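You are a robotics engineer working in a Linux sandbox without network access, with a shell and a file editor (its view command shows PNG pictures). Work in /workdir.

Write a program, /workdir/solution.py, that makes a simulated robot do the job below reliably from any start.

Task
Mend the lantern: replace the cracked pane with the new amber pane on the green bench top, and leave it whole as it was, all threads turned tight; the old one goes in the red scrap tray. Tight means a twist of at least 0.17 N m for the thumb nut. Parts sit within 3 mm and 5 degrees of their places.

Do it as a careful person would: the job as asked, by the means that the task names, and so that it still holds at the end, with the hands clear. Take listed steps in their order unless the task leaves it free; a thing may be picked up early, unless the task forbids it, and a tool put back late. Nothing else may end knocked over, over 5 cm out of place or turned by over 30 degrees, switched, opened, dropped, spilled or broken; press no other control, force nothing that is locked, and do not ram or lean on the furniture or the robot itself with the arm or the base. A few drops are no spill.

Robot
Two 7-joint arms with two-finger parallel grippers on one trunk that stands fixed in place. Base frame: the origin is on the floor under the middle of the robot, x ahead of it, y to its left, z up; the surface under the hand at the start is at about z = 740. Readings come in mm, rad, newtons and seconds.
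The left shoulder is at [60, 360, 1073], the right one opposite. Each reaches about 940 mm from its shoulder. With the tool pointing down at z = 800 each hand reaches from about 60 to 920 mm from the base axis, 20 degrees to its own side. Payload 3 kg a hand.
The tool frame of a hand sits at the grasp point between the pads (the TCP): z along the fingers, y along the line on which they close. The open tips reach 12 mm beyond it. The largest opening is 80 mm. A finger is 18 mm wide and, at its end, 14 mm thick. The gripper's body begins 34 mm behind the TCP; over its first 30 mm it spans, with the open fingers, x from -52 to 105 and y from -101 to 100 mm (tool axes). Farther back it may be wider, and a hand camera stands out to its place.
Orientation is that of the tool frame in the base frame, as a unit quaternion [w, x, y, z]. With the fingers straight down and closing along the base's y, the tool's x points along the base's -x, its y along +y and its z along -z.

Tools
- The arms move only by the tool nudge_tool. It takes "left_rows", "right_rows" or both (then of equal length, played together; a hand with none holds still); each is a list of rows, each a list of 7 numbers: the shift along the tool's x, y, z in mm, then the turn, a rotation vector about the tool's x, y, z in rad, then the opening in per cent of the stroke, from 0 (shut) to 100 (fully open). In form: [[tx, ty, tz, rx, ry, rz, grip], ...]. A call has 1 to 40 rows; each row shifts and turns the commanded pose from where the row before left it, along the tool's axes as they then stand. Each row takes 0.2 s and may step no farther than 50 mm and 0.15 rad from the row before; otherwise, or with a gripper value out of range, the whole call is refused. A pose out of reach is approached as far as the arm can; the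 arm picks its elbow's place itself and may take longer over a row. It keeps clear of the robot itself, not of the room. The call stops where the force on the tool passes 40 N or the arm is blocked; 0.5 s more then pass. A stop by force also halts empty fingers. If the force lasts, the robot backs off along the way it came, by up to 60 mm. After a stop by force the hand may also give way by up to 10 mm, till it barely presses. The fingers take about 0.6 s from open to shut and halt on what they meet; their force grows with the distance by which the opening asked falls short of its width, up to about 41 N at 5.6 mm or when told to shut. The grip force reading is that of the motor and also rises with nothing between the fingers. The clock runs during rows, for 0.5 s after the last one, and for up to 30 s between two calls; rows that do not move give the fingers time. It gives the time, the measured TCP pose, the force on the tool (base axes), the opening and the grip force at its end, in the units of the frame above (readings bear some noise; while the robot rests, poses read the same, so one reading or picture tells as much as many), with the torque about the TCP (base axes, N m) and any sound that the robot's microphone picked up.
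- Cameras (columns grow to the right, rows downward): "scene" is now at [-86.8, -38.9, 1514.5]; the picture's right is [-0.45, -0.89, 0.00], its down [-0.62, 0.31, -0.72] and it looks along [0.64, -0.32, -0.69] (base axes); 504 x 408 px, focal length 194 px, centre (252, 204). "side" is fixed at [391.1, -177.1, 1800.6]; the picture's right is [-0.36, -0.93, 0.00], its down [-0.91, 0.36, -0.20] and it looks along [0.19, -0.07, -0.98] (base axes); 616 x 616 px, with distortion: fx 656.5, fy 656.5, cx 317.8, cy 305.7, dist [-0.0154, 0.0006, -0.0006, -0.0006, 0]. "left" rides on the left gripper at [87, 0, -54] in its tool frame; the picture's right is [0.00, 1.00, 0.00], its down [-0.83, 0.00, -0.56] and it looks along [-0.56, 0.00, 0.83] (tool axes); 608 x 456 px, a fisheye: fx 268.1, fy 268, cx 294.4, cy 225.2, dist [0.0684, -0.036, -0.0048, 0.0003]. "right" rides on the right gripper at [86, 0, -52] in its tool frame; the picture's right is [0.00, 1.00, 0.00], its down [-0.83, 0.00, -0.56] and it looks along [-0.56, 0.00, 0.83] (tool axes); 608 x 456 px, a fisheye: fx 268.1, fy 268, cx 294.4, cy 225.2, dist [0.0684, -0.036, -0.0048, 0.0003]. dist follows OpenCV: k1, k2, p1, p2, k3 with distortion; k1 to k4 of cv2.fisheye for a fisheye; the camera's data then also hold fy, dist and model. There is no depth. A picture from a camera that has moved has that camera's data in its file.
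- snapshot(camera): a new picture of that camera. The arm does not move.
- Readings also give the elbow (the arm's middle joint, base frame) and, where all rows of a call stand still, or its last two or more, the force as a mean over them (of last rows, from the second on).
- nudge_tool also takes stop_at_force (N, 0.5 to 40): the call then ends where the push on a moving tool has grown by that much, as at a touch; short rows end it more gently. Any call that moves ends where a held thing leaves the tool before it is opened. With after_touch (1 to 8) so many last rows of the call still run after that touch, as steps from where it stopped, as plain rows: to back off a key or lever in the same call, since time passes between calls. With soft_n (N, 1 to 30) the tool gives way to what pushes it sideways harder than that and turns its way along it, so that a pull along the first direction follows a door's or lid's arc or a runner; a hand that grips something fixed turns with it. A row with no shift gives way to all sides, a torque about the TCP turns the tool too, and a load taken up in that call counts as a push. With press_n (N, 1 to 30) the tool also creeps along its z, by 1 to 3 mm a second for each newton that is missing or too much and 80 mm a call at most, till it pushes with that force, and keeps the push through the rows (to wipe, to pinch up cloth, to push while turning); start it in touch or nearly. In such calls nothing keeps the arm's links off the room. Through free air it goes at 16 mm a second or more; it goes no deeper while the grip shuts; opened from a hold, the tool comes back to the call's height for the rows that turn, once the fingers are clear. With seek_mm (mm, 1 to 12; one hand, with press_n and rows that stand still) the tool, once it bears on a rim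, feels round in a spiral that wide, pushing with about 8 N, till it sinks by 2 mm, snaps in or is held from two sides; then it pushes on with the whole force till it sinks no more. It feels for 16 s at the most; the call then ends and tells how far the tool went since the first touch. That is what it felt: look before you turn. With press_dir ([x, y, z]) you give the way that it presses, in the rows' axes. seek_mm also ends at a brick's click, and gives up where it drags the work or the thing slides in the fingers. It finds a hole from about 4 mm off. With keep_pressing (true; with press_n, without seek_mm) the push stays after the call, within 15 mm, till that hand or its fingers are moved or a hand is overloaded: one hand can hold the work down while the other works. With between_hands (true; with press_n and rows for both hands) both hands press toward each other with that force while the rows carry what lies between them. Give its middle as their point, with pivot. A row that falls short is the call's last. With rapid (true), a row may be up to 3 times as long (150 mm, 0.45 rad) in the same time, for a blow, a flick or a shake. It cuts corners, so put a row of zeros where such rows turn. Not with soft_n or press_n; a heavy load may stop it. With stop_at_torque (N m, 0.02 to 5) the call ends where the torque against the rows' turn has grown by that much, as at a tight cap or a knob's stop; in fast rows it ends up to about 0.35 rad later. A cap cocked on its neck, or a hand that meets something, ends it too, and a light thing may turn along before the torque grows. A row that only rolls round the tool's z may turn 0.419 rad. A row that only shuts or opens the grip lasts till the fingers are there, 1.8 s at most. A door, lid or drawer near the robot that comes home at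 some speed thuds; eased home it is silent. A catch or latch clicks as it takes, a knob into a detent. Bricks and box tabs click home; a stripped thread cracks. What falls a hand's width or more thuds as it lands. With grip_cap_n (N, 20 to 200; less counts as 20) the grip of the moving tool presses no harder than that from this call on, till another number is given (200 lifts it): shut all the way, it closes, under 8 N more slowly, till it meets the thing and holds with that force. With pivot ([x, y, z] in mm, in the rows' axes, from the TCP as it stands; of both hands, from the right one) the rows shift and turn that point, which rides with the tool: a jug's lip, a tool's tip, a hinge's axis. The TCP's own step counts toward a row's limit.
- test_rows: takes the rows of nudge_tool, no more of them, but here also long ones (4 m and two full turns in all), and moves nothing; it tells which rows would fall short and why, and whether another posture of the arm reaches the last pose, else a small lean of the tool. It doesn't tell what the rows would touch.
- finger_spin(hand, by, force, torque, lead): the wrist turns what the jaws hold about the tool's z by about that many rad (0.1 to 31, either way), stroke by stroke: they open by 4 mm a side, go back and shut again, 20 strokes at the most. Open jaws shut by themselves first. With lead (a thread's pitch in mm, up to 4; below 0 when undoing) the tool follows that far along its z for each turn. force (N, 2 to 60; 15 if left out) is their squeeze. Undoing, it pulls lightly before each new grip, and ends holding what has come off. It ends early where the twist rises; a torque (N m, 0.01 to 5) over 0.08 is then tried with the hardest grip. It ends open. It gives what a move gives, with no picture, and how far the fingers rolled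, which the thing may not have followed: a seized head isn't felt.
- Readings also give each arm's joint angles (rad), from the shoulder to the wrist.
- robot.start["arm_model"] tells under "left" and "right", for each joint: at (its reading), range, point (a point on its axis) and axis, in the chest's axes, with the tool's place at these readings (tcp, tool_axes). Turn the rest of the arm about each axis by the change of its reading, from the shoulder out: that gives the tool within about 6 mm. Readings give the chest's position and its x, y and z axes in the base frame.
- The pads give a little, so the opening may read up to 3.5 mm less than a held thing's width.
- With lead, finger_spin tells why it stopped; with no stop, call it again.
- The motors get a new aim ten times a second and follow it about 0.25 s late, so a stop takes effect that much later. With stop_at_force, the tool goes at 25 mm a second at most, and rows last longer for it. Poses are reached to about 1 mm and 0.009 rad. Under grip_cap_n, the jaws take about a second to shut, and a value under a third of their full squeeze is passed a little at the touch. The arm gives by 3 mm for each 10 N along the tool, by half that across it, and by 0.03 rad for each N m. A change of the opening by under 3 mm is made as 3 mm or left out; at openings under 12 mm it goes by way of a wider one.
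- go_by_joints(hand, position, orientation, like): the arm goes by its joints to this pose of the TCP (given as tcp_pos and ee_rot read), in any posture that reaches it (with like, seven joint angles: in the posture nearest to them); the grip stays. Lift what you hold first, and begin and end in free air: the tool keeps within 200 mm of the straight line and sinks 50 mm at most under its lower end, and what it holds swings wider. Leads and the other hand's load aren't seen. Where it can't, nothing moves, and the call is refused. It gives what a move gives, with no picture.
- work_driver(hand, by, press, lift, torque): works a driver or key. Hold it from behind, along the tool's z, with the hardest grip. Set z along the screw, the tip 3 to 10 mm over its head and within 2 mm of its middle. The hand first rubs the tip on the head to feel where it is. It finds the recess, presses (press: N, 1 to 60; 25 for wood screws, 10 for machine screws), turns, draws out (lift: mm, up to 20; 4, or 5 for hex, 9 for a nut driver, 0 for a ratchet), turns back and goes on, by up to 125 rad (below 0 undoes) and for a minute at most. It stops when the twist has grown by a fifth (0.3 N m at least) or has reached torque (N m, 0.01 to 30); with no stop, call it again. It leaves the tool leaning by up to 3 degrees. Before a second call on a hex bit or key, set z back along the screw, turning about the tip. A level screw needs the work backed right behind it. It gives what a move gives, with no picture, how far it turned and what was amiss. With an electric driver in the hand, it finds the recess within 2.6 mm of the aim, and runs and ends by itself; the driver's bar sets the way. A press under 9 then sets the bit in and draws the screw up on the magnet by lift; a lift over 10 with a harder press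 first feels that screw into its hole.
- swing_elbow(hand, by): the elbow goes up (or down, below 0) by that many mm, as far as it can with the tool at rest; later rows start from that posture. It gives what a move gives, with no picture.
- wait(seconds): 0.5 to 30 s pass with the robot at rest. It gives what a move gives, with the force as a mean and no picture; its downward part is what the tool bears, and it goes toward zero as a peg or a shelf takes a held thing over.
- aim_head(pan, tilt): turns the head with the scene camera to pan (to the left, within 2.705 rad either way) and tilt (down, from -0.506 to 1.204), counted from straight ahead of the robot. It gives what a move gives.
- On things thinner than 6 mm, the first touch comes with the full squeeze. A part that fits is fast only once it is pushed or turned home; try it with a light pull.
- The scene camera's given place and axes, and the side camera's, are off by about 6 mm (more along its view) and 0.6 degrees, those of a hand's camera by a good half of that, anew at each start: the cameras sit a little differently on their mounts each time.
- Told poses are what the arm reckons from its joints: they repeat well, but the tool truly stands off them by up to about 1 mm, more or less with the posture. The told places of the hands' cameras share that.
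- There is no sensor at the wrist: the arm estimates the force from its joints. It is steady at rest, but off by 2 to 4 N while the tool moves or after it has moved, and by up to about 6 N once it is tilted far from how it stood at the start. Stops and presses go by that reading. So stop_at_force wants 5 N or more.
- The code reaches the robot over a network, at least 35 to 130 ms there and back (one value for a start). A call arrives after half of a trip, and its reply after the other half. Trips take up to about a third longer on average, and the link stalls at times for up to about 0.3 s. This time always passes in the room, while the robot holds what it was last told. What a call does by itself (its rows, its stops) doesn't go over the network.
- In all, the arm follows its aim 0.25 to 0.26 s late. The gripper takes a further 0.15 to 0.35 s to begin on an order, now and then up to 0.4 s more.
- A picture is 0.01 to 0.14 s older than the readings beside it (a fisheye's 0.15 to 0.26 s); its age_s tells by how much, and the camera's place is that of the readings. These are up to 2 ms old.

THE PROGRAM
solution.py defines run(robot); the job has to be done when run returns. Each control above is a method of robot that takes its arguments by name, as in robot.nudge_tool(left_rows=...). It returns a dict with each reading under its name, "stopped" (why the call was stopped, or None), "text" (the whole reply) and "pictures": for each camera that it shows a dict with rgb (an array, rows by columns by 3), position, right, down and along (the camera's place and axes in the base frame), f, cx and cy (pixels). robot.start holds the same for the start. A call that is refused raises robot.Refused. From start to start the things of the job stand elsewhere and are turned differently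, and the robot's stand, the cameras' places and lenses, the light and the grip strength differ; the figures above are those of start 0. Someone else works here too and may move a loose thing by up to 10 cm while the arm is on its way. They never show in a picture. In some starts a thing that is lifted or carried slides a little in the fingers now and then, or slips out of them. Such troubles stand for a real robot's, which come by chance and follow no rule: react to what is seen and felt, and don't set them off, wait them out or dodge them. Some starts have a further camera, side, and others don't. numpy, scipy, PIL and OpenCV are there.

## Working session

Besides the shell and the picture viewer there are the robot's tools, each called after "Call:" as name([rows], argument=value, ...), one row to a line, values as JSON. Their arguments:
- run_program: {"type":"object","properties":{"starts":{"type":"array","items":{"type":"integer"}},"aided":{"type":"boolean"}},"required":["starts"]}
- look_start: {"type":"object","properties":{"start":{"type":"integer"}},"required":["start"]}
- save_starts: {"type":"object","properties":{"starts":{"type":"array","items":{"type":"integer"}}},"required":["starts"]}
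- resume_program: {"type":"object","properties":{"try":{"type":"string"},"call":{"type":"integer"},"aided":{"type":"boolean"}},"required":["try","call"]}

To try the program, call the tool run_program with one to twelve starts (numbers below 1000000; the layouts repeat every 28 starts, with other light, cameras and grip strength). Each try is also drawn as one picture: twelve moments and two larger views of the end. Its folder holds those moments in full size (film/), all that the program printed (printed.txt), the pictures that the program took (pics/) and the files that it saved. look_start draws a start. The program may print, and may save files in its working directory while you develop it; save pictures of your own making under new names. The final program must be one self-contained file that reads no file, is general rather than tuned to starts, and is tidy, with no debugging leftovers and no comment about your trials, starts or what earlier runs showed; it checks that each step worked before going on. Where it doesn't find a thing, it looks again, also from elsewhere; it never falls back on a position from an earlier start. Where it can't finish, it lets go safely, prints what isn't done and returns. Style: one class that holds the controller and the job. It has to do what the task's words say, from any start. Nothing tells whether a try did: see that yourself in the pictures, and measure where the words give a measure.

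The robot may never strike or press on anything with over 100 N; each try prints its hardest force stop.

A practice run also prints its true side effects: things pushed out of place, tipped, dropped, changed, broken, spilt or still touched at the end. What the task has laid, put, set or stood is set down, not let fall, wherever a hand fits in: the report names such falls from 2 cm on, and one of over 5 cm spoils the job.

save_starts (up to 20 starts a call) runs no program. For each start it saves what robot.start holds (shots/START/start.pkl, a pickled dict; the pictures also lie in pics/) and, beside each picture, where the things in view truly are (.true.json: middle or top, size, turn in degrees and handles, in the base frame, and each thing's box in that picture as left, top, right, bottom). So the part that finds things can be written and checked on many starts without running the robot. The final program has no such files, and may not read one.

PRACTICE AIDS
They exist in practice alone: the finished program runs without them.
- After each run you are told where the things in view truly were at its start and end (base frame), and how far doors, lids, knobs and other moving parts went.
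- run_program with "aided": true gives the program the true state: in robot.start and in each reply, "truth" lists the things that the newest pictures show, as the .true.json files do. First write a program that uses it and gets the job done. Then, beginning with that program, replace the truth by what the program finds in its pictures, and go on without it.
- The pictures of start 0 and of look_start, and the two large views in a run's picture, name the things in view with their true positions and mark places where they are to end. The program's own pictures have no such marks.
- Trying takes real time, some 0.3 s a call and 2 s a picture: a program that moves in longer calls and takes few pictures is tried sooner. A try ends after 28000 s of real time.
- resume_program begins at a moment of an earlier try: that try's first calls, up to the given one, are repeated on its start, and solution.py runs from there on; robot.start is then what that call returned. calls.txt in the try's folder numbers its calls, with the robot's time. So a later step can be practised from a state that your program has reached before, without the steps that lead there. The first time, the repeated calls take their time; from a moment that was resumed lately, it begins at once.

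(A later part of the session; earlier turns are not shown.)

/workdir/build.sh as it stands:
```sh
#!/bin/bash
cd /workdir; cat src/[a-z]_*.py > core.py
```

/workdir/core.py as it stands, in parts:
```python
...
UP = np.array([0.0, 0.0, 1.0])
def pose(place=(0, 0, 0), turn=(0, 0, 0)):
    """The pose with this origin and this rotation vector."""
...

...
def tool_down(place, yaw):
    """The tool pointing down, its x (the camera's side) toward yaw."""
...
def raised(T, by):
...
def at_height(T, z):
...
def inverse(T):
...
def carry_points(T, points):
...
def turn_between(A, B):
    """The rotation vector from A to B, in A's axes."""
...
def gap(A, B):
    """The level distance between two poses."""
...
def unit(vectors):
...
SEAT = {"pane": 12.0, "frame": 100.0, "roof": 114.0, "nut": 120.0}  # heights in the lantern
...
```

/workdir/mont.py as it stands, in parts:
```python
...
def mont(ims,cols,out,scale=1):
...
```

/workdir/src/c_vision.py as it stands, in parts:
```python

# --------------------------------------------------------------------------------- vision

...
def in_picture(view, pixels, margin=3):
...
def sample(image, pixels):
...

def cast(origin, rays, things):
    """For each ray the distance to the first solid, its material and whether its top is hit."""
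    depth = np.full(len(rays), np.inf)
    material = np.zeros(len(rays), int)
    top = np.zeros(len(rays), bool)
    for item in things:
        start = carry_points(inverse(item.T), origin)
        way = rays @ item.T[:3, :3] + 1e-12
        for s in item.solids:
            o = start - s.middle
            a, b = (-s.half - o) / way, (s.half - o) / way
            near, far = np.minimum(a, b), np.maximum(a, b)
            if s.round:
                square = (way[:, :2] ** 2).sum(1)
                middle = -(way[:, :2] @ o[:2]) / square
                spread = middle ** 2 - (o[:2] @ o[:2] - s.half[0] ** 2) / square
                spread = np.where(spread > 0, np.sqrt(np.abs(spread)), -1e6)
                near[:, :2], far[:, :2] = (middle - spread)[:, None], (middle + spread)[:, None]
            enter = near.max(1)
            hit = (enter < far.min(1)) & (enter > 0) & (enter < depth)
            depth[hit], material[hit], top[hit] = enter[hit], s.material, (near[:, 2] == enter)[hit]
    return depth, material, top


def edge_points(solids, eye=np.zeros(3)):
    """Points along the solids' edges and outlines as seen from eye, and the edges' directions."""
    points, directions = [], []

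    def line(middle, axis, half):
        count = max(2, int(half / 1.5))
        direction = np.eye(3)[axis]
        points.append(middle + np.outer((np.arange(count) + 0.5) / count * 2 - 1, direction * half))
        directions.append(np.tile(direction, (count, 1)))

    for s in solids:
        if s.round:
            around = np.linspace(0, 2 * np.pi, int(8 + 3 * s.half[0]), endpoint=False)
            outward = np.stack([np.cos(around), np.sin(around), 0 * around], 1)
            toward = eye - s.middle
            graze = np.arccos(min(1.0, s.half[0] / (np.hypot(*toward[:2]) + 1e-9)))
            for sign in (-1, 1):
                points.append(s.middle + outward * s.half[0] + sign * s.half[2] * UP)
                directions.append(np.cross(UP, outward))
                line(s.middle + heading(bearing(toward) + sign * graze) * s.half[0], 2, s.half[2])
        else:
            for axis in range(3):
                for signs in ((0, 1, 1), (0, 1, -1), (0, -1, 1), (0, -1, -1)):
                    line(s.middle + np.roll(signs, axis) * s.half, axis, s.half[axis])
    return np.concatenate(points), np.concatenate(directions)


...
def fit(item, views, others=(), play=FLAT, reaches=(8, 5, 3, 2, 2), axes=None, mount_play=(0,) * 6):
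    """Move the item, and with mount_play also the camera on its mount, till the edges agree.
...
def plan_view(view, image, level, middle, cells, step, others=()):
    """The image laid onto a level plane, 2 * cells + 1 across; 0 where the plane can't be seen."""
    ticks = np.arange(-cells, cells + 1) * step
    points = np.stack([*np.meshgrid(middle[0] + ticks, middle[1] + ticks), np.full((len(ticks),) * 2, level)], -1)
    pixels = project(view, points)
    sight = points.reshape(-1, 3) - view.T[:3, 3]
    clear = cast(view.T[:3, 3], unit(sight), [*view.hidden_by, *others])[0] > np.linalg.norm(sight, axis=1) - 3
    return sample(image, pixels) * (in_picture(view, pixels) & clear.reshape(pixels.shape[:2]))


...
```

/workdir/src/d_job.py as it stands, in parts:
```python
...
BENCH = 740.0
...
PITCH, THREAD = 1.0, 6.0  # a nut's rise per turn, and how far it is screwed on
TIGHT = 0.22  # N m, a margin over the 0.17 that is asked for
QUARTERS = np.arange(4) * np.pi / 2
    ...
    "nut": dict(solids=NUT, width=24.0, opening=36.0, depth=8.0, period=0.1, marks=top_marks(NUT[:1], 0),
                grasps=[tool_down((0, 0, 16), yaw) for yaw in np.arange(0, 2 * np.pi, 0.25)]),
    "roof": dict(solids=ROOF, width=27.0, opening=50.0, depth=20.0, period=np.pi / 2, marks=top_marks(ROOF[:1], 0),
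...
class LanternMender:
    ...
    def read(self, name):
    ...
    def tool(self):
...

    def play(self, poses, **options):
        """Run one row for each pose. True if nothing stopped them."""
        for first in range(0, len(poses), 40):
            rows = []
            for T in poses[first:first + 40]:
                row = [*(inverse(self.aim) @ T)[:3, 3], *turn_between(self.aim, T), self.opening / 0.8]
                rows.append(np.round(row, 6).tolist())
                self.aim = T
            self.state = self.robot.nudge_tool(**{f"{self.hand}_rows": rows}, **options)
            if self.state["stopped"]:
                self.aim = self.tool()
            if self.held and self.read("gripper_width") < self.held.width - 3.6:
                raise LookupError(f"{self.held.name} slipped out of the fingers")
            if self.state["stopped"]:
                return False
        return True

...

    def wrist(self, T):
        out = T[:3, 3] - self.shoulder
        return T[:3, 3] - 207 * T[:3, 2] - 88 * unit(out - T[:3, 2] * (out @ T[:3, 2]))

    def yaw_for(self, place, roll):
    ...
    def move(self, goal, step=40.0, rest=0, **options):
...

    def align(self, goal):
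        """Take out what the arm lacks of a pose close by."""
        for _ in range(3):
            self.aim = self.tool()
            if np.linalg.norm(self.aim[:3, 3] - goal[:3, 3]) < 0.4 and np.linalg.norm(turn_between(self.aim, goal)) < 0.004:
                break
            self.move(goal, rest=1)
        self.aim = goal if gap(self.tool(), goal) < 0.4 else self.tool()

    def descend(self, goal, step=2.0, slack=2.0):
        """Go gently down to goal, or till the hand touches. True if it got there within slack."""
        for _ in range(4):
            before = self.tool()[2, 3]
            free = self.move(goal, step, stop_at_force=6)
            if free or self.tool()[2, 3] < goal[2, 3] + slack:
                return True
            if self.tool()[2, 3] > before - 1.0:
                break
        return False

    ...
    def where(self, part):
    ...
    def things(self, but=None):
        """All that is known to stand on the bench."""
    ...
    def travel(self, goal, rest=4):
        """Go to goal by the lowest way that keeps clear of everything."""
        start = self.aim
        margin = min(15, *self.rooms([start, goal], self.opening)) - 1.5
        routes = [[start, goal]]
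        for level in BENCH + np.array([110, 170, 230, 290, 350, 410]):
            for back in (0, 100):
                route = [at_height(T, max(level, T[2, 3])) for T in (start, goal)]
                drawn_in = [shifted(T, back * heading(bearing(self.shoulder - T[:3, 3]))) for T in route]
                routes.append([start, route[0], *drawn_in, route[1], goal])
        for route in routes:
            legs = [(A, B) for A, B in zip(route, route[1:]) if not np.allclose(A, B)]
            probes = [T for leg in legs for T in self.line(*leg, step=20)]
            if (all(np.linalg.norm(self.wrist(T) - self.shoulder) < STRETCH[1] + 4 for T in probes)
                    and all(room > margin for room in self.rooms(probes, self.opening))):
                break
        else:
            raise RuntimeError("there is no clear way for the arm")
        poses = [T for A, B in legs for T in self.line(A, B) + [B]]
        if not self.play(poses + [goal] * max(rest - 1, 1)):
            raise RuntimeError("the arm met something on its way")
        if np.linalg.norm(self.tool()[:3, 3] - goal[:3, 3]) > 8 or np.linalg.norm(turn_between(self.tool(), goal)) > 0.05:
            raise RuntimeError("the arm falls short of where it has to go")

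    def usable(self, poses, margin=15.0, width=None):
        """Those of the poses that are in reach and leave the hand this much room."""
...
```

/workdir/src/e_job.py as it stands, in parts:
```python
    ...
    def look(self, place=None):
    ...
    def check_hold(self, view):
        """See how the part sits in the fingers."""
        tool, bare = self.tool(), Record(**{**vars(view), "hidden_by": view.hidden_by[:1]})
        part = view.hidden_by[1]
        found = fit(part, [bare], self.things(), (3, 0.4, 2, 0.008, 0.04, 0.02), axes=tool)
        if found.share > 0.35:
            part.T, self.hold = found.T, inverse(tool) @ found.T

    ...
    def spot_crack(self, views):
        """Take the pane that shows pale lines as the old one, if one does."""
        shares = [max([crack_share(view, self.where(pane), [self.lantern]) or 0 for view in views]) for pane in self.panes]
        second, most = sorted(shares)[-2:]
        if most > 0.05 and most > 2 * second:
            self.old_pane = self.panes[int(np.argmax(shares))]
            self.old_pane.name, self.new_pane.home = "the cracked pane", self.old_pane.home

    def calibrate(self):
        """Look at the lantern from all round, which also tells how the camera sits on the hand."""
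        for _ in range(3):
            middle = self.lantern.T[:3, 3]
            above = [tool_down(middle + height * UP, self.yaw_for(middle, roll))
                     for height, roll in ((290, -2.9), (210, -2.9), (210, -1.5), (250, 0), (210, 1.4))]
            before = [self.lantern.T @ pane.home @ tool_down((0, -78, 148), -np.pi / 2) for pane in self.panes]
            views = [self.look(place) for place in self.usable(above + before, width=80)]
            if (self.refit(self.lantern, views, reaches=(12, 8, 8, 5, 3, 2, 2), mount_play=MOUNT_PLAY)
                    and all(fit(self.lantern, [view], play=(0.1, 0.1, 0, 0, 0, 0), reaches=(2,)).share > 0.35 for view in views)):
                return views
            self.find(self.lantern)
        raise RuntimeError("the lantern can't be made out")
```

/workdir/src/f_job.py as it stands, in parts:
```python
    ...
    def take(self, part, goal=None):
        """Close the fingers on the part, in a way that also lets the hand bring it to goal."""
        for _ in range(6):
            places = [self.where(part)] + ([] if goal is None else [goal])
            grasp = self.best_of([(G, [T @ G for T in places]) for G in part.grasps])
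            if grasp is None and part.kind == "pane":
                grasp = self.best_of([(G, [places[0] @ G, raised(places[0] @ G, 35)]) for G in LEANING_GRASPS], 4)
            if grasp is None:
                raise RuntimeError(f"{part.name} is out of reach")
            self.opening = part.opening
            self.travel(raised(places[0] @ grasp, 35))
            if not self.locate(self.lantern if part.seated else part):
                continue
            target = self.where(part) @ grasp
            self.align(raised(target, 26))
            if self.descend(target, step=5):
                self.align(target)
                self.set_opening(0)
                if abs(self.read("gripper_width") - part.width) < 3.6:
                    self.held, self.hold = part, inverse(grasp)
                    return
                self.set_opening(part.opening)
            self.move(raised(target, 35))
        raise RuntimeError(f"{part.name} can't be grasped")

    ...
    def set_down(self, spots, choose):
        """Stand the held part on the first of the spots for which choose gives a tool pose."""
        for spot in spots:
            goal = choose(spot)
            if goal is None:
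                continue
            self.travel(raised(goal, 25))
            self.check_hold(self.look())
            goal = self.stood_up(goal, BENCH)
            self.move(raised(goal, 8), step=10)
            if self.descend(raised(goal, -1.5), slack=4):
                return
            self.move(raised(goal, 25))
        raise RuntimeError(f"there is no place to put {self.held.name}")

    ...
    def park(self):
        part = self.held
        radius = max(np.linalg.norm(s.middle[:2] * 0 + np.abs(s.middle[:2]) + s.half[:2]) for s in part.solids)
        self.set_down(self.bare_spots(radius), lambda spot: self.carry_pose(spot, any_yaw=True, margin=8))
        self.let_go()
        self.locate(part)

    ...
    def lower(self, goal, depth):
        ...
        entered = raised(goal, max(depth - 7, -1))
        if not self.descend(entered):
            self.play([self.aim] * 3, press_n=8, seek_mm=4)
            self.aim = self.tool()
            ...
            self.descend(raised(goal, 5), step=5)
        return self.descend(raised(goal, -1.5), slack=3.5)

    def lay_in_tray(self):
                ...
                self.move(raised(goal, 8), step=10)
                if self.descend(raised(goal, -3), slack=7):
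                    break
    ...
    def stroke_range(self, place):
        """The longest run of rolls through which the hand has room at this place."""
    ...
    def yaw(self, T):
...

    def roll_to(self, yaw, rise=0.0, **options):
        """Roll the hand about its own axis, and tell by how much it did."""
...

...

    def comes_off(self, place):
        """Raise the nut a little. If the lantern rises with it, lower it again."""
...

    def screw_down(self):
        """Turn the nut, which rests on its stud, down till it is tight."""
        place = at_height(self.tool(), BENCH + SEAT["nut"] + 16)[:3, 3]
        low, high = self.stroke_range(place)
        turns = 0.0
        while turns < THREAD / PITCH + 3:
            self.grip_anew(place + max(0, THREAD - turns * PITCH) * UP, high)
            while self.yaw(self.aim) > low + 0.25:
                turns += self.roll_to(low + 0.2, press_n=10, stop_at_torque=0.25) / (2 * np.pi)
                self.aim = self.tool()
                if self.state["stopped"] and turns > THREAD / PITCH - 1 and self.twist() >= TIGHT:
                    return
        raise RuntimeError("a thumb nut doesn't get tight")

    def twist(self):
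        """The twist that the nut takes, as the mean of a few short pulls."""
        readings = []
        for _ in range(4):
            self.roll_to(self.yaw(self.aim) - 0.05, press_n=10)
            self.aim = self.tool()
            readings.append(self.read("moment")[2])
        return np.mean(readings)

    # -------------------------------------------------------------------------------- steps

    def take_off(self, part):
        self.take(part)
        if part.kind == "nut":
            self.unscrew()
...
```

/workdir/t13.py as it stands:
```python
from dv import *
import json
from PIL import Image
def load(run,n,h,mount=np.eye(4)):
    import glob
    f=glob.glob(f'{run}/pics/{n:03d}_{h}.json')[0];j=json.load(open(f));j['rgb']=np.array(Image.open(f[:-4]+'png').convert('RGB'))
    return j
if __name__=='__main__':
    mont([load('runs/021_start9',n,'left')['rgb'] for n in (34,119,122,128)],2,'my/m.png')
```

```bash
cd /workdir; cat > ed.py <<'EOF'
def sub(path,old,new,count=1):
    p='/workdir/src/'+path;s=open(p).read()
    assert s.count(old)>=1,(path,old[:60])
    assert count!=1 or s.count(old)==1,('many',path,old[:60])
    open(p,'w').write(s.replace(old,new))
def block(path,start,end,new):
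    p='/workdir/src/'+path;s=open(p).read()
    i=s.index(start);j=s.index(end,i+1) if end else len(s)
    open(p,'w').write(s[:i]+new+s[j:])
EOF
python - <<'EOF'
from ed import *
block('c_vision.py','def cast(','def edge_points','''def cast(origin, rays, things):
    """For each ray the distance to the first solid, its material and whether its top is hit."""
    depth = np.full(len(rays), np.inf)
    material = np.zeros(len(rays), int)
    top = np.zeros(len(rays), bool)
    for item in things:
        start = carry_points(inverse(item.T), origin)
        ways = rays @ item.T[:3, :3] + 1e-12
        for s in item.solids:
            o = start - s.middle
            close = np.flatnonzero((ways @ o) ** 2 > o @ o - s.half @ s.half)
            way = ways[close]
            a, b = (-s.half - o) / way, (s.half - o) / way
            near, far = np.minimum(a, b), np.maximum(a, b)
            if s.round:
                square = (way[:, :2] ** 2).sum(1)
                middle = -(way[:, :2] @ o[:2]) / square
                spread = middle ** 2 - (o[:2] @ o[:2] - s.half[0] ** 2) / square
                spread = np.where(spread > 0, np.sqrt(np.abs(spread)), -1e6)
                near[:, :2], far[:, :2] = (middle - spread)[:, None], (middle + spread)[:, None]
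            enter = near.max(1)
            hit = (enter < far.min(1)) & (enter > 0) & (enter < depth[close])
            depth[close[hit]], material[close[hit]], top[close[hit]] = enter[hit], s.material, (near[:, 2] == enter)[hit]
    return depth, material, top


''')
sub('c_vision.py','''    sight = points.reshape(-1, 3) - view.T[:3, 3]
    clear = cast(view.T[:3, 3], unit(sight), [*view.hidden_by, *others])[0] > np.linalg.norm(sight, axis=1) - 3
    return sample(image, pixels) * (in_picture(view, pixels) & clear.reshape(pixels.shape[:2]))
''','''    seen = in_picture(view, pixels)
    sight = points[seen] - view.T[:3, 3]
    seen[seen] = cast(view.T[:3, 3], unit(sight), [*view.hidden_by, *others])[0] > np.linalg.norm(sight, axis=1) - 3
    return sample(image, pixels) * seen
''')
block('d_job.py','    def play(','    def wrist(','''    def play(self, poses, openings=None, **options):
        """Run one row for each pose, with these openings or the present one. True if nothing stopped them."""
        steps = list(zip(poses, openings or [self.opening] * len(poses)))
        for first in range(0, len(steps), 40):
            rows = []
            for T, self.opening in steps[first:first + 40]:
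                row = [*(inverse(self.aim) @ T)[:3, 3], *turn_between(self.aim, T), self.opening / 0.8]
                rows.append(np.round(row, 6).tolist())
                self.aim = T
            self.state = self.robot.nudge_tool(**{f"{self.hand}_rows": rows}, **options)
            if self.state["stopped"] or "press_n" in options:
                self.aim = self.tool()
            if self.held and self.read("gripper_width") < self.held.width - 3.6:
                raise LookupError(f"{self.held.name} slipped out of the fingers")
            if self.state["stopped"]:
                return False
        return True

    def set_opening(self, width):
        self.play([self.aim], [width])

    def heed_reading(self):
        """In free air, take half of what the tool lacks of its aim for a lasting error."""
        self.aim = self.aim @ pose((inverse(self.aim) @ self.tool())[:3, 3] / 2, turn_between(self.aim, self.tool()) / 2)

''')
block('d_job.py','    def align(','    def descend(','''    def align(self, goal):
        """Go exactly to a pose close by, through free air."""
        for _ in range(3):
            self.move(goal, step=15, rest=1)
            self.heed_reading()
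            if gap(self.tool(), goal) < 0.7:
                break

''')
sub('d_job.py','''            raise RuntimeError("the arm falls short of where it has to go")
''','''            raise RuntimeError("the arm falls short of where it has to go")
        self.heed_reading()
''')
sub('e_job.py','''            above = [tool_down(middle + height * UP, self.yaw_for(middle, roll))
                     for height, roll in ((290, -2.9), (210, -2.9), (210, -1.5), (250, 0), (210, 1.4))]
            before = [self.lantern.T @ pane.home @ tool_down((0, -78, 148), -np.pi / 2) for pane in self.panes]
            views = [self.look(place) for place in self.usable(above + before, width=80)]
''','''            places = [tool_down(middle + height * UP, self.yaw_for(middle, roll)) @ pose((back, 0, 0))
                      for height, roll, back in ((280, -2.9, 0), (200, -2.9, 0), (200, -1.5, 0), (170, -0.9, 130),
                                                 (170, 0, 130), (170, 0.9, 130), (200, 1.3, 0))]
            views = [self.look(place) for place in self.usable(places, width=80)]
''')
sub('e_job.py','if most > 0.05 and','if most > 0.08 and')
sub('e_job.py','''        found = fit(part, [bare], self.things(), (3, 0.4, 2, 0.008, 0.04, 0.02), axes=tool)
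''','''        play = (2, 0.3, 0.3, 0, 0, 0) if self.held.kind == "nut" else (3, 0.4, 2, 0.008, 0.04, 0.02)
        found = fit(part, [bare], self.things(), play, axes=tool)
''')
sub('f_job.py','''                self.align(target)
                self.set_opening(0)
                if abs(self.read("gripper_width") - part.width) < 3.6:
                    self.held, self.hold = part, inverse(grasp)
''','''                hold = inverse(self.tool()) @ self.where(part)
                self.set_opening(0)
                if abs(self.read("gripper_width") - part.width) < 3.6:
                    self.held, self.hold = part, pose((hold[0, 3], inverse(grasp)[1, 3], hold[2, 3]))
                    self.hold[:3, :3] = inverse(grasp)[:3, :3]
''')
block('f_job.py','    def roll_to(','    def comes_off(','''    def rolling(self, place, first, last, rise=0.0):
        """The poses of a roll about the tool's own axis, from one yaw to another."""
        shares = np.linspace(0, 1, int(abs(last - first) / 0.4) + 2)[1:]
        return [tool_down(place + rise * share * UP, first + (last - first) * share) for share in shares]

    def grip_anew(self, place, yaw, then=()):
        """Open, roll the hand back to yaw and close it on the nut again with the TCP at place."""
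        now = self.yaw(self.aim)
        back = [self.aim, tool_down(place, now), *self.rolling(place, now, yaw)]
        self.play([*back, back[-1], *then], [self.held.opening] * len(back) + [0] * (1 + len(then)))

    def unscrew(self):
        place = (self.where(self.held) @ inverse(self.hold))[:3, 3]
        low, high = self.stroke_range(place)
        turns = 0.0
        for needed in THREAD / PITCH + np.array([0.6, 2.0, 4.0]):
            while turns < needed:
                more = min((high - low) / (2 * np.pi), needed - turns + 0.01)
                before, after = np.minimum(THREAD, np.array([turns, turns + more]) * PITCH)
                start = place + before * UP
                self.grip_anew(start, low, self.rolling(start, low, low + more * 2 * np.pi, after - before))
                turns += more
            if self.comes_off():
                return
        raise RuntimeError("a thumb nut doesn't come off")

''')
sub('f_job.py','def comes_off(self, place)','def comes_off(self)')
block('f_job.py','    def screw_down(','    # ------','''    def screw_down(self):
        """Turn the nut, which rests on its stud, down till it is tight."""
        place = at_height(self.tool() @ self.hold, BENCH + SEAT["nut"] + 16)[:3, 3]
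        low, high = self.stroke_range(place)
        turns = 0.0
        while turns < THREAD / PITCH + 3:
            self.grip_anew(place + max(0, THREAD - turns * PITCH) * UP, high)
            while self.yaw(self.aim) > low + 0.3:
                turns += self.press_round(self.yaw(self.aim) - low - 0.2, stop_at_torque=0.25) / (2 * np.pi)
                if self.state["stopped"] and turns > THREAD / PITCH - 1 and self.twist() >= TIGHT:
                    return
        raise RuntimeError("a thumb nut doesn't get tight")

    def press_round(self, angle, **options):
        """Turn the nut clockwise, pressing so that the lantern stays put. Tells how far it went."""
        start, count = self.aim, int(angle / 0.4) + 1
        self.play([start @ pose(turn=(0, 0, angle * (k + 1) / count)) for k in range(count)], press_n=10, **options)
        return self.yaw(start) - self.yaw(self.aim)

    def twist(self):
        """The twist that the nut takes, as the mean of a few short pulls."""
        readings = []
        for _ in range(4):
            self.press_round(0.05)
            readings.append(self.read("moment")[2])
        return np.mean(readings)

''')
sub('f_job.py','np.linalg.norm(s.middle[:2] * 0 + np.abs(s.middle[:2]) + s.half[:2])','np.linalg.norm(np.abs(s.middle[:2]) + s.half[:2])')
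EOF
./build.sh
cat > solution.py <<'EOF'
import sys; sys.path.insert(0,'/workdir')
import harness
def run(robot): harness.run(robot)
EOF
```

```text
(no output)
```

Call:
run_program(starts=[3,9,12], aided=true)

```text
start 3: the program ran to its end; ended at 172 s after 70 calls; force stops 0; side effects: none; picture: runs/023_start3/film.png
truly, at the start (base frame, mm): white lantern middle [443.0, -189.0, 807.0], turned -93.0 degrees; amber pane middle [446.0, -137.0, 795.0], turned -3.0 degrees; amber pane middle [441.0, -241.0, 795.0], turned -3.0 degrees; amber pane middle [520.0, -605.0, 791.0], turned -90.0 degrees; lantern frame middle [443.0, -189.0, 847.0], turned -93.0 degrees; lantern roof middle [443.0, -189.0, 878.0], turned -93.0 degrees; thumb nut middle [394.0, -135.0, 871.0], turned -93.0 degrees; thumb nut middle [493.0, -244.0, 871.0], turned -93.0 degrees; cracked pane middle [391.0, -187.0, 795.0], turned -93.0 degrees; red scrap tray top [502.0, -452.0, 744.0], turned 9.0 degrees; red scrap tray middle [502.0, -452.0, 752.0], turned 9.0 degrees; leaflet middle [696.0, -161.0, 885.0], turned -93.0 degrees; light switch rocker middle [785.0, 150.0, 1193.0], turned to 7.0 degrees (shut -7.0, open 7.0)
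truly, at the end (base frame, mm): white lantern middle [443.0, -189.0, 807.0], turned -93.0 degrees; amber pane middle [445.0, -137.0, 795.0], turned -3.0 degrees; amber pane middle [441.0, -241.0, 795.0], turned -3.0 degrees; amber pane middle [520.0, -605.0, 791.0], turned -90.0 degrees; lantern frame middle [443.0, -189.0, 847.0], turned -93.0 degrees; lantern roof middle [443.0, -189.0, 878.0], turned -93.0 degrees; thumb nut middle [393.0, -134.0, 871.0], turned -93.0 degrees; thumb nut middle [605.0, -118.0, 754.0], turned 178.0 degrees; cracked pane middle [391.0, -186.0, 795.0], turned -93.0 degrees; red scrap tray top [502.0, -452.0, 744.0], turned 9.0 degrees; leaflet middle [696.0, -161.0, 885.0], turned -93.0 degrees
truly, parts that move: light switch rocker turns from -7 (shut) to 7 (open) degrees: 7 at the start, 7 to 7 on the way, 7 at the end
Stopped: a thumb nut slipped out of the fingers. Not done: take off the first nut, take off the second nut, take off the roof, take off the frame, put the cracked pane in the tray, put in the new pane, put on the frame, put on the roof, screw on the first nut, screw on the second nut, draw back.

start 9: the program ran to its end; ended at 396 s after 200 calls; force stops 0; side effects: ln nut2 is still touched; picture: runs/023_start9/film.png
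truly, at the start (base frame, mm): white lantern middle [669.0, 48.0, 807.0], turned -33.0 degrees; amber pane middle [626.0, 76.0, 795.0], turned 57.0 degrees; amber pane middle [866.0, -60.0, 791.0], turned -45.0 degrees; lantern frame middle [669.0, 48.0, 847.0], turned -33.0 degrees; lantern roof middle [669.0, 48.0, 878.0], turned -33.0 degrees; thumb nut middle [597.0, 33.0, 871.0], turned -33.0 degrees; thumb nut middle [741.0, 63.0, 871.0], turned -33.0 degrees; cracked pane middle [641.0, 4.0, 795.0], turned -33.0 degrees; red scrap tray top [778.0, -170.0, 744.0], turned -45.0 degrees; leaflet middle [670.0, 388.0, 885.0], turned -48.0 degrees; light switch rocker middle [520.0, 662.0, 1193.0], turned to 7.0 degrees (shut -7.0, open 7.0); red scrap tray middle [778.0, -170.0, 752.0], turned -45.0 degrees
truly, at the end (base frame, mm): white lantern middle [670.0, 48.0, 807.0], turned -33.0 degrees; amber pane middle [626.0, 76.0, 795.0], turned 57.0 degrees; amber pane middle [866.0, -60.0, 791.0], turned -45.0 degrees; lantern frame middle [670.0, 48.0, 847.0], turned -33.0 degrees; lantern roof middle [670.0, 48.0, 878.0], turned -33.0 degrees; thumb nut middle [598.0, 32.0, 871.0], turned -33.0 degrees; thumb nut middle [513.0, 66.0, 772.0], turned 102.0 degrees; cracked pane middle [641.0, 4.0, 795.0], turned -33.0 degrees; red scrap tray top [778.0, -170.0, 744.0], turned -45.0 degrees; leaflet middle [670.0, 388.0, 885.0], turned -48.0 degrees; red scrap tray middle [778.0, -170.0, 752.0], turned -45.0 degrees
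truly, parts that move: light switch rocker turns from -7 (shut) to 7 (open) degrees: 7 at the start, 7 to 7 on the way, 7 at the end
Stopped: there is no clear way for the arm. Not done: take off the first nut, take off the second nut, take off the roof, take off the frame, put the cracked pane in the tray, put in the new pane, put on the frame, put on the roof, screw on the first nut, screw on the second nut, draw back.

start 12: the program ran to its end; ended at 360 s after 218 calls; force stops 0; side effects: ln nut2 is still touched; picture: runs/023_start12/film.png
truly, at the start (base frame, mm): white lantern middle [594.0, 235.0, 807.0], turned -45.0 degrees; amber pane middle [557.0, 272.0, 795.0], turned 45.0 degrees; amber pane middle [866.0, 81.0, 791.0], turned -45.0 degrees; lantern frame middle [594.0, 235.0, 847.0], turned -45.0 degrees; lantern roof middle [594.0, 235.0, 878.0], turned -45.0 degrees; thumb nut middle [520.0, 235.0, 871.0], turned -45.0 degrees; thumb nut middle [667.0, 235.0, 871.0], turned -45.0 degrees; cracked pane middle [557.0, 198.0, 795.0], turned -45.0 degrees; red scrap tray top [733.0, 30.0, 744.0], turned -41.0 degrees; leaflet middle [679.0, 485.0, 885.0], turned -59.0 degrees; red scrap tray middle [733.0, 30.0, 752.0], turned -41.0 degrees
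truly, at the end (base frame, mm): white lantern middle [593.0, 235.0, 807.0], turned -45.0 degrees; amber pane middle [556.0, 272.0, 795.0], turned 45.0 degrees; amber pane middle [630.0, 198.0, 795.0], turned 45.0 degrees; amber pane middle [866.0, 81.0, 791.0], turned -45.0 degrees; lantern frame middle [593.0, 235.0, 847.0], turned -45.0 degrees; lantern roof middle [593.0, 235.0, 878.0], turned -45.0 degrees; thumb nut middle [520.0, 235.0, 871.0], turned -45.0 degrees; thumb nut middle [576.0, 417.0, 773.0], turned 165.0 degrees; cracked pane middle [556.0, 198.0, 795.0], turned -45.0 degrees; red scrap tray top [733.0, 30.0, 744.0], turned -41.0 degrees; leaflet middle [679.0, 485.0, 885.0], turned -59.0 degrees; red scrap tray middle [733.0, 30.0, 752.0], turned -41.0 degrees
Stopped: there is no clear way for the arm. Not done: take off the first nut, take off the second nut, take off the roof, take off the frame, put the cracked pane in the tray, put in the new pane, put on the frame, put on the roof, screw on the first nut, screw on the second nut, draw back.
```

```bash
cd /workdir; grep -n -A32 '> comes_off' runs/023_start3/log.txt | cut -c1-230; echo; grep -A16 '> comes_off' runs/023_start9/log.txt | cut -c1-200; grep -c . runs/023_start9/log.txt; grep -B3 -A8 '> unscrew' runs/023_start3/log.txt | cut -c1-200
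```

```text
63: > comes_off
64-  #36 [114] 7  p[491.6, -242.8, 891.1] F[-2.3, 0.8, -0.7] Mz-0.27 w24.1 q7 -2.775
65-  #37 snap
66-    fit white lantern 1v share 0.86 n394 (441.3,-187.7,740.0 yaw87.1 tilt0.1) moved[-0.8   0.45 -0.03] err[-1.53  1.35 -0.03] 0.1 tilt0
67- < comes_off True
68- > lift
69-  #38 [116] 3  p[491.4, -242.9, 909.3] F[-0.1, 0.4, 0.0] Mz-0.16 w24.1 q7 -2.791
70- > park
71-  #39 [125] 40  p[323.2, -88.0, 784.4] F[-0.7, -0.3, 0.9] Mz-0.1 w24.1 q7 0.326
72-  #40 [126] 4  p[323.1, -88.1, 784.3] F[-0.5, 0.1, 2.6] Mz-0.13 w24.1 q7 0.335
73-  #41 snap
74- > check_hold 
75-    fit nut 1v share 0.19 n11 (324.3,-88.6,768.5 yaw71.7 tilt0.2) moved[ 1.18 -0.54  0.04] err[ 1.24 -0.61  3.54] -39.3 tilt0
76-    hold [ 0.06 -0.   15.8 ] [0.0, -0.0, 1.5]
77-  #42 [127] 2  p[322.3, -88.8, 765.5] F[0.6, 0.8, -0.9] Mz-0.09 w24.1 q7 0.262
78-  #43 [129] 5 {'stop_at_force': 6} p[322.2, -88.8, 759.4] F[-0.6, -0.5, 1.4] Mz-0.16 w24.1 q7 0.241 stopped in row 5 (right hand): the force on the tool changed by as much as was asked; the commanded pose now l
79-  #44 [130] 3 {'stop_at_force': 6} p[322.2, -88.8, 759.4] F[-0.7, -0.8, 1.3] Mz-0.18 w24.1 q7 0.241 stopped in row 3 (right hand): the force on the tool changed by as much as was asked; the commanded pose now l
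80-  #45 [131] 1  p[322.6, -87.6, 781.6] F[0.1, -0.2, -0.2] Mz-0.32 w24.1 q7 0.335
81-  #46 [134] 12  p[342.6, -67.7, 781.2] F[-0.2, 0.5, 1.7] Mz-0.09 w24.1 q7 0.157
82-  #47 snap
83- > check_hold 
84-    fit nut 1v share 0.18 n10 (343.8,-68.0,765.4 yaw85.9 tilt0.1) moved[ 1.25 -0.32  0.04] err[ 0.79 -0.02  3.44] -40.1 tilt0
85-    hold [ 0.06 -0.   15.8 ] [0.0, -0.0, 1.5]
86-  #48 [135] 2  p[342.3, -68.5, 763.2] F[0.3, -0.4, 1.7] Mz-0.05 w24.1 q7 0.096
87-  #49 [136] 5 {'stop_at_force': 6} p[342.8, -68.2, 759.4] F[-0.7, 0.8, 1.4] Mz-0.07 w24.1 q7 0.082 stopped in row 5 (right hand): the force on the tool changed by as much as was asked; the commanded pose now l
88-  #50 [138] 3 {'stop_at_force': 6} p[342.7, -68.2, 759.3] F[-1.5, 0.5, 2.4] Mz-0.06 w24.1 q7 0.08 stopped in row 3 (right hand): the force on the tool changed by as much as was asked; the commanded pose now l
89-  #51 [138] 1  p[342.2, -67.8, 781.1] F[-0.1, 1.0, 0.4] Mz-0.27 w24.1 q7 0.152
90-  #52 [141] 8  p[363.0, -49.0, 780.5] F[-1.5, 0.9, -1.9] Mz-0.12 w24.1 q7 0.635
91-  #53 snap
92- > check_hold 
93-    fit nut 1v share 0.19 n11 (361.6,-47.9,764.6 yaw57.2 tilt0.4) moved[-1.28  0.99 -0.06] err[-1.33  0.06  5.64] -38.8 tilt0
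94-    hold [ 0.06 -0.   15.8 ] [0.0, -0.0, 1.5]
95-  #54 [142] 2  p[362.5, -48.8, 763.7] F[1.3, 0.0, 0.4] Mz-0.05 w23.8 q7 0.595

 > comes_off
  #42 [123] 7  p[741.5, 63.1, 892.2] F[1.2, -1.6, 0.5] Mz-0.15 w23.9 q7 1.187
  #43 snap
    fit white lantern 1v share 0.92 n107 (669.2,47.8,740.3 yaw147.1 tilt0.1) moved[ 0.49 -0.49  0.34] err[-0.67 -0.18  0.34] 0.1 tilt0
 < comes_off True
 > lift
  #44 [125] 3  p[741.7, 63.3, 909.1] F[1.3, -1.5, -1.1] Mz0.0 w23.9 q7 1.189
 > park
  #45 [132] 26  p[569.3, 128.0, 784.4] F[0.8, -1.9, 1.4] Mz-0.01 w23.9 q7 -0.15
  #46 snap
 > check_hold 
    fit nut 1v share 0.14 n8 (569.3,128.0,768.5 yaw128.8 tilt0.1) moved[ 0.16 -0.15 -0.01] err[0.25 0.01 4.49] 26.8 tilt0
    hold [ 0.28 -0.   15.9 ] [0.0, -0.0, 0.25]
  #47 [133] 2  p[570.1, 128.1, 765.5] F[1.1, -2.4, 1.1] Mz-0.01 w23.9 q7 -0.145
  #48 [135] 5 {'stop_at_force': 6} p[569.8, 127.7, 760.3] F[1.7, -1.4, 0.1] Mz-0.03 w23.9 q7 -0.143 stopped in row 5 (left hand): the force on the tool changed by as much as was asked; the commanded p
  #49 [136] 3 {'stop_at_force': 6} p[569.8, 127.7, 760.3] F[1.4, -1.4, 0.5] Mz-0.08 w23.9 q7 -0.143 stopped in row 3 (left hand): the force on the tool changed by as much as was asked; the commanded p
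  #50 [137] 1  p[568.8, 128.2, 780.6] F[1.1, -1.9, 0.5] Mz-0.14 w23.9 q7 -0.147
338
  #24 [45] 2  p[491.6, -243.0, 902.0] F[0.7, 1.0, -0.9] Mz0.08 w35.7 q7 0.391
  #25 [46] 6 {'stop_at_force': 6} p[491.6, -242.3, 875.8] F[0.2, -0.9, 2.1] Mz-0.07 w35.7 q7 0.405
  #26 [48] 1  p[491.6, -242.4, 875.8] F[-0.1, -1.9, 2.4] Mz-0.09 w24.1 q7 0.408
 > unscrew
 > stroke_range 
 < stroke_range [np.float64(1.8576252035536687), np.float64(6.507625203553652)]
  #27 [53] 18  p[492.0, -242.9, 877.1] F[1.3, 0.0, -0.3] Mz-0.13 w23.4 q7 -3.061
  #28 [60] 27  p[491.8, -242.6, 877.8] F[1.0, -2.0, 1.1] Mz-0.19 w23.1 q7 -3.07
  #29 [68] 27  p[491.6, -242.6, 878.9] F[0.2, 1.7, -2.9] Mz-0.18 w23.4 q7 -3.072
  #30 [76] 27  p[491.7, -242.7, 881.5] F[1.0, 0.6, 0.9] Mz-0.27 w23.8 q7 -3.075
  #31 [83] 27  p[491.4, -242.8, 881.7] F[1.3, 0.1, -0.2] Mz-0.13 w24.1 q7 -3.082
  #32 [91] 27  p[491.9, -242.9, 883.1] F[-1.3, 0.5, 0.6] Mz-0.23 w24.1 q7 -3.081
```

```bash
cd /workdir; tail -32 runs/023_start3/log.txt | cut -c1-250 | grep -v File | head -24; grep -A18 '> unscrew' runs/023_start9/log.txt | cut -c1-200;  grep -A22 '> unscrew' runs/023_start12/log.txt | cut -c1-200
```

```text
  #66 [165] 2  p[382.4, -28.6, 763.8] F[0.5, 0.2, -0.3] Mz-0.16 w23.8 q7 0.62
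  #67 [167] 5 {'stop_at_force': 6} p[382.4, -28.8, 761.7] F[1.2, -0.8, -0.5] Mz-0.18 w23.8 q7 0.616 stopped in row 3 (right hand): the force on the tool changed by as much as was asked; the commanded pose now l
  #68 [168] 4 {'stop_at_force': 6} p[382.3, -28.9, 761.7] F[0.8, -0.8, -0.1] Mz-0.18 w23.8 q7 0.616 stopped in row 3 (right hand): the force on the tool changed by as much as was asked; the commanded pose now l
  #69 [169] 1  p[382.4, -28.1, 780.9] F[-0.4, 2.1, -0.9] Mz-0.31 w23.8 q7 0.637
  #70 [172] 23  p[461.3, -27.7, 909.7] F[0.6, 0.3, 0.3] Mz-0.13 w0.0 q7 0.073 heard: thud stopped in row 11 (right hand): the held thing left the tool; the commanded pose is now the measured one
Traceback (most recent call last):
LookupError: a thumb nut slipped out of the fingers

== end call 70 t 172 real 198 cpu 11
 > unscrew
 > stroke_range 
 < stroke_range [np.float64(-0.3697734073434198), np.float64(4.280226592656564)]
  #33 [62] 23  p[741.9, 63.5, 876.8] F[-0.3, -1.5, 1.5] Mz0.12 w23.6 q7 1.482
  #34 [70] 27  p[741.8, 63.8, 877.8] F[2.6, -1.8, -0.3] Mz0.1 w23.2 q7 1.477
  #35 [77] 27  p[741.6, 63.5, 878.5] F[-1.6, -1.5, 0.2] Mz-0.01 w23.2 q7 1.477
  #36 [84] 27  p[741.7, 63.5, 880.3] F[2.9, 0.5, -2.1] Mz-0.15 w23.6 q7 1.471
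  #37 [92] 27  p[741.9, 64.7, 881.6] F[3.1, -1.3, 1.4] Mz-0.06 w23.6 q7 1.477
  #38 [100] 27  p[741.8, 63.3, 882.4] F[2.3, -2.5, -1.5] Mz0.14 w23.9 q7 1.484
  #39 [107] 27  p[741.6, 63.3, 884.7] F[-0.5, -1.9, 0.4] Mz-0.06 w23.9 q7 1.478
  #40 [114] 27  p[741.8, 63.5, 886.3] F[1.7, -2.2, -0.1] Mz-0.09 w23.9 q7 1.471
  #41 [121] 26  p[741.8, 63.1, 886.2] F[1.5, -0.6, 1.6] Mz-0.13 w23.9 q7 1.19
 > comes_off
  #42 [123] 7  p[741.5, 63.1, 892.2] F[1.2, -1.6, 0.5] Mz-0.15 w23.9 q7 1.187
  #43 snap
    fit white lantern 1v share 0.92 n107 (669.2,47.8,740.3 yaw147.1 tilt0.1) moved[ 0.49 -0.49  0.34] err[-0.67 -0.18  0.34] 0.1 tilt0
 < comes_off True
 > lift
  #44 [125] 3  p[741.7, 63.3, 909.1] F[1.3, -1.5, -1.1] Mz0.0 w23.9 q7 1.189
 > unscrew
 > stroke_range 
 < stroke_range [np.float64(-0.16105329542834568), np.float64(4.488946704571638)]
  #33 [61] 23  p[666.9, 236.0, 877.3] F[3.7, 3.2, -1.0] Mz-0.12 w23.8 q7 1.45
  #34 [68] 27  p[666.9, 235.7, 878.4] F[1.0, -1.4, -3.7] Mz-0.01 w24.2 q7 1.443
  #35 [75] 27  p[667.0, 235.2, 879.8] F[1.8, 1.8, -1.0] Mz0.06 w24.2 q7 1.445
  #36 [82] 27  p[666.8, 235.5, 880.6] F[0.7, 0.8, -1.1] Mz-0.02 w24.2 q7 1.45
  #37 [89] 27  p[666.8, 236.0, 882.2] F[-1.0, 2.6, -0.8] Mz0.14 w24.2 q7 1.457
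  #38 [96] 27  p[666.9, 235.7, 882.7] F[3.5, 2.6, -2.6] Mz0.05 w24.2 q7 1.447
  #39 [103] 27  p[666.4, 235.6, 884.3] F[1.2, -0.7, -2.5] Mz-0.03 w24.0 q7 1.452
  #40 [111] 27  p[666.5, 235.8, 885.4] F[0.7, 1.0, -1.1] Mz0.0 w23.8 q7 1.452
  #41 [118] 26  p[666.7, 235.6, 886.7] F[3.8, 1.2, -0.5] Mz-0.07 w23.7 q7 1.166
 > comes_off
  #42 [120] 7  p[666.6, 235.5, 891.6] F[1.5, -1.2, -2.3] Mz-0.02 w23.7 q7 1.164
  #43 snap
    fit white lantern 1v share 0.66 n279 (593.2,234.3,740.1 yaw135.0 tilt0.7) moved[-0.72 -1.06  0.12] err[ 0.99 -0.96  0.12] -0.0 tilt0
 < comes_off True
 > lift
  #44 [121] 3  p[666.2, 235.7, 910.1] F[1.4, 0.0, -3.5] Mz0.07 w23.7 q7 1.169
 > park
  #45 [127] 25  p[512.4, 335.1, 785.0] F[0.8, -0.5, -0.6] Mz0.0 w23.7 q7 -0.883
  #46 snap
 > check_hold 
```

View /workdir/runs/023_start3/film.png

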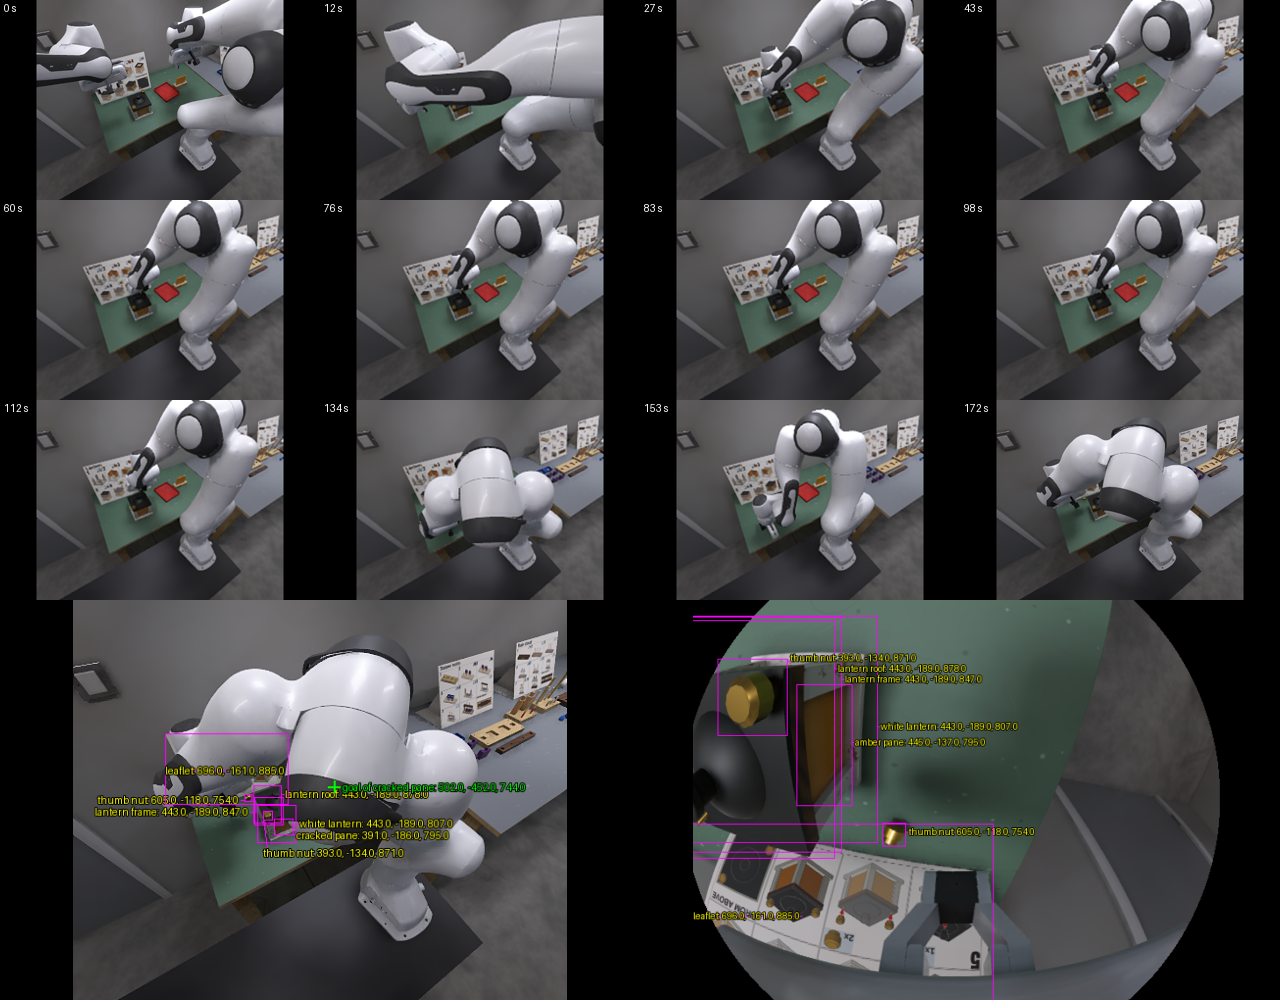

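```bash
cd /workdir; python - <<'EOF'
from ed import *
block('f_job.py','    def grip_anew(','    def comes_off(','''    def grip_anew(self, place, yaw, then=()):
        """Open, roll the hand back to yaw, close it on the nut with the TCP at place and go on through then."""
        now = self.yaw(self.aim)
        back = [self.aim, tool_down(place, now), *self.rolling(place, now, yaw)]
        self.play(back, [self.held.opening] * len(back))
        self.aim = self.tool()
        self.play([back[-1], back[-1], *then], [self.held.opening] + [0] * (1 + len(then)))

    def unscrew(self):
        nut = self.held
        place = self.where(nut)[:3, 3] + NUT_GRIP * UP
        low, high = self.stroke_range(place)
        turns = 0.0
        for needed in THREAD / PITCH + np.array([0.6, 2.0, 4.0]):
            while turns < needed:
                more = min((high - low) / (2 * np.pi), needed - turns + 0.01)
                before, after = np.minimum(THREAD, np.array([turns, turns + more]) * PITCH)
                start = place + before * UP
                self.grip_anew(start, low, self.rolling(start, low, low + more * 2 * np.pi, after - before))
                turns += more
            self.hold = inverse(tool_down((0, 0, self.tool()[2, 3] - self.where(nut)[2, 3] - THREAD), 0))
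            if self.comes_off():
                return
        raise RuntimeError("a thumb nut doesn't come off")

''')
sub('d_job.py','grasps=[tool_down((0, 0, 16), yaw)','grasps=[tool_down((0, 0, NUT_GRIP), yaw)')
sub('d_job.py','TIGHT = 0.22','NUT_GRIP = 15.5  # the height of the TCP over a nut\'s underside\nTIGHT = 0.22')
sub('f_job.py','SEAT["nut"] + 16','SEAT["nut"] + NUT_GRIP')
block('d_job.py','    def descend(','    # ------','''    def descend(self, goal, step=2.0):
        """Go gently down to goal, or till the hand bears on something. Tells how far it stays above."""
        for _ in range(6):
            before = self.tool()[2, 3]
            if self.move(goal, step, stop_at_force=6) or not goal[2, 3] + 2 < self.tool()[2, 3] < before - 1:
                break
        return self.tool()[2, 3] - goal[2, 3]

''')
sub('f_job.py','if self.descend(target, step=5):','if self.descend(target, step=5) < 2.5:')
sub('f_job.py','if self.descend(raised(goal, -1.5), slack=4):','if self.descend(raised(goal, -4)) < 12:')
sub('f_job.py','self.move(raised(goal, 8), step=10)\n            if self.descend(raised(goal, -4))','self.move(raised(goal, 10), step=10)\n            if self.descend(raised(goal, -4))')
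sub('f_job.py','if not self.descend(entered):','if self.descend(entered) > 3:')
sub('f_job.py','return self.descend(raised(goal, -1.5), slack=3.5)','return self.descend(raised(goal, -2)) < 4.5')
sub('f_job.py','if self.descend(raised(goal, -3), slack=7):','if self.descend(raised(goal, -4)) < 10:')
sub('f_job.py','any_yaw=True, margin=8','any_yaw=True, margin=12')
EOF
./build.sh; ls runs/023_start3/pics/*right.png runs/023_start12/pics/*left.png | tr '\n' ' ' | sed 's/runs.023_start[0-9]*.pics.//g'
cat > t14.py <<'EOF'
from t13 import *
import glob
ims=[]
for run,h,idx in (('021_start9','left',(13,14,15,16)),('023_start3','right',(14,15,16)),('023_start12','left',(14,15,16)),('021_start0','right',(-3,-2,-1))):
    F=sorted(glob.glob(f'runs/{run}/pics/*_{h}.png'))
    for i in idx:
        if i<len(F):
            im=np.array(Image.open(F[i]).convert('RGB'))[235:375,235:365]
            ims.append(cv2.resize(np.clip(im*1.4,0,255).astype(np.uint8),None,fx=3,fy=3,interpolation=cv2.INTER_CUBIC))
mont(ims,5,'my/m.png')
EOF
python t14.py
```

```text
000_left.png 001_left.png 008_left.png 011_left.png 013_left.png 016_left.png 018_left.png 021_left.png 023_left.png 026_left.png 028_left.png 031_left.png 033_left.png 036_left.png 059_left.png 063_left.png 069_left.png 076_left.png 083_left.png 090_left.png 097_left.png 104_left.png 110_left.png 117_left.png 124_left.png 130_left.png 137_left.png 144_left.png 150_left.png 157_left.png 164_left.png 171_left.png 177_left.png 184_left.png 190_left.png 197_left.png 203_left.png 210_left.png 216_left.png 223_left.png 229_left.png 236_left.png 242_left.png 249_left.png 000_right.png 002_right.png 008_right.png 011_right.png 013_right.png 016_right.png 018_right.png 021_right.png 023_right.png 026_right.png 029_right.png 052_right.png 057_right.png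 064_right.png 070_right.png 078_right.png 085_right.png 
```

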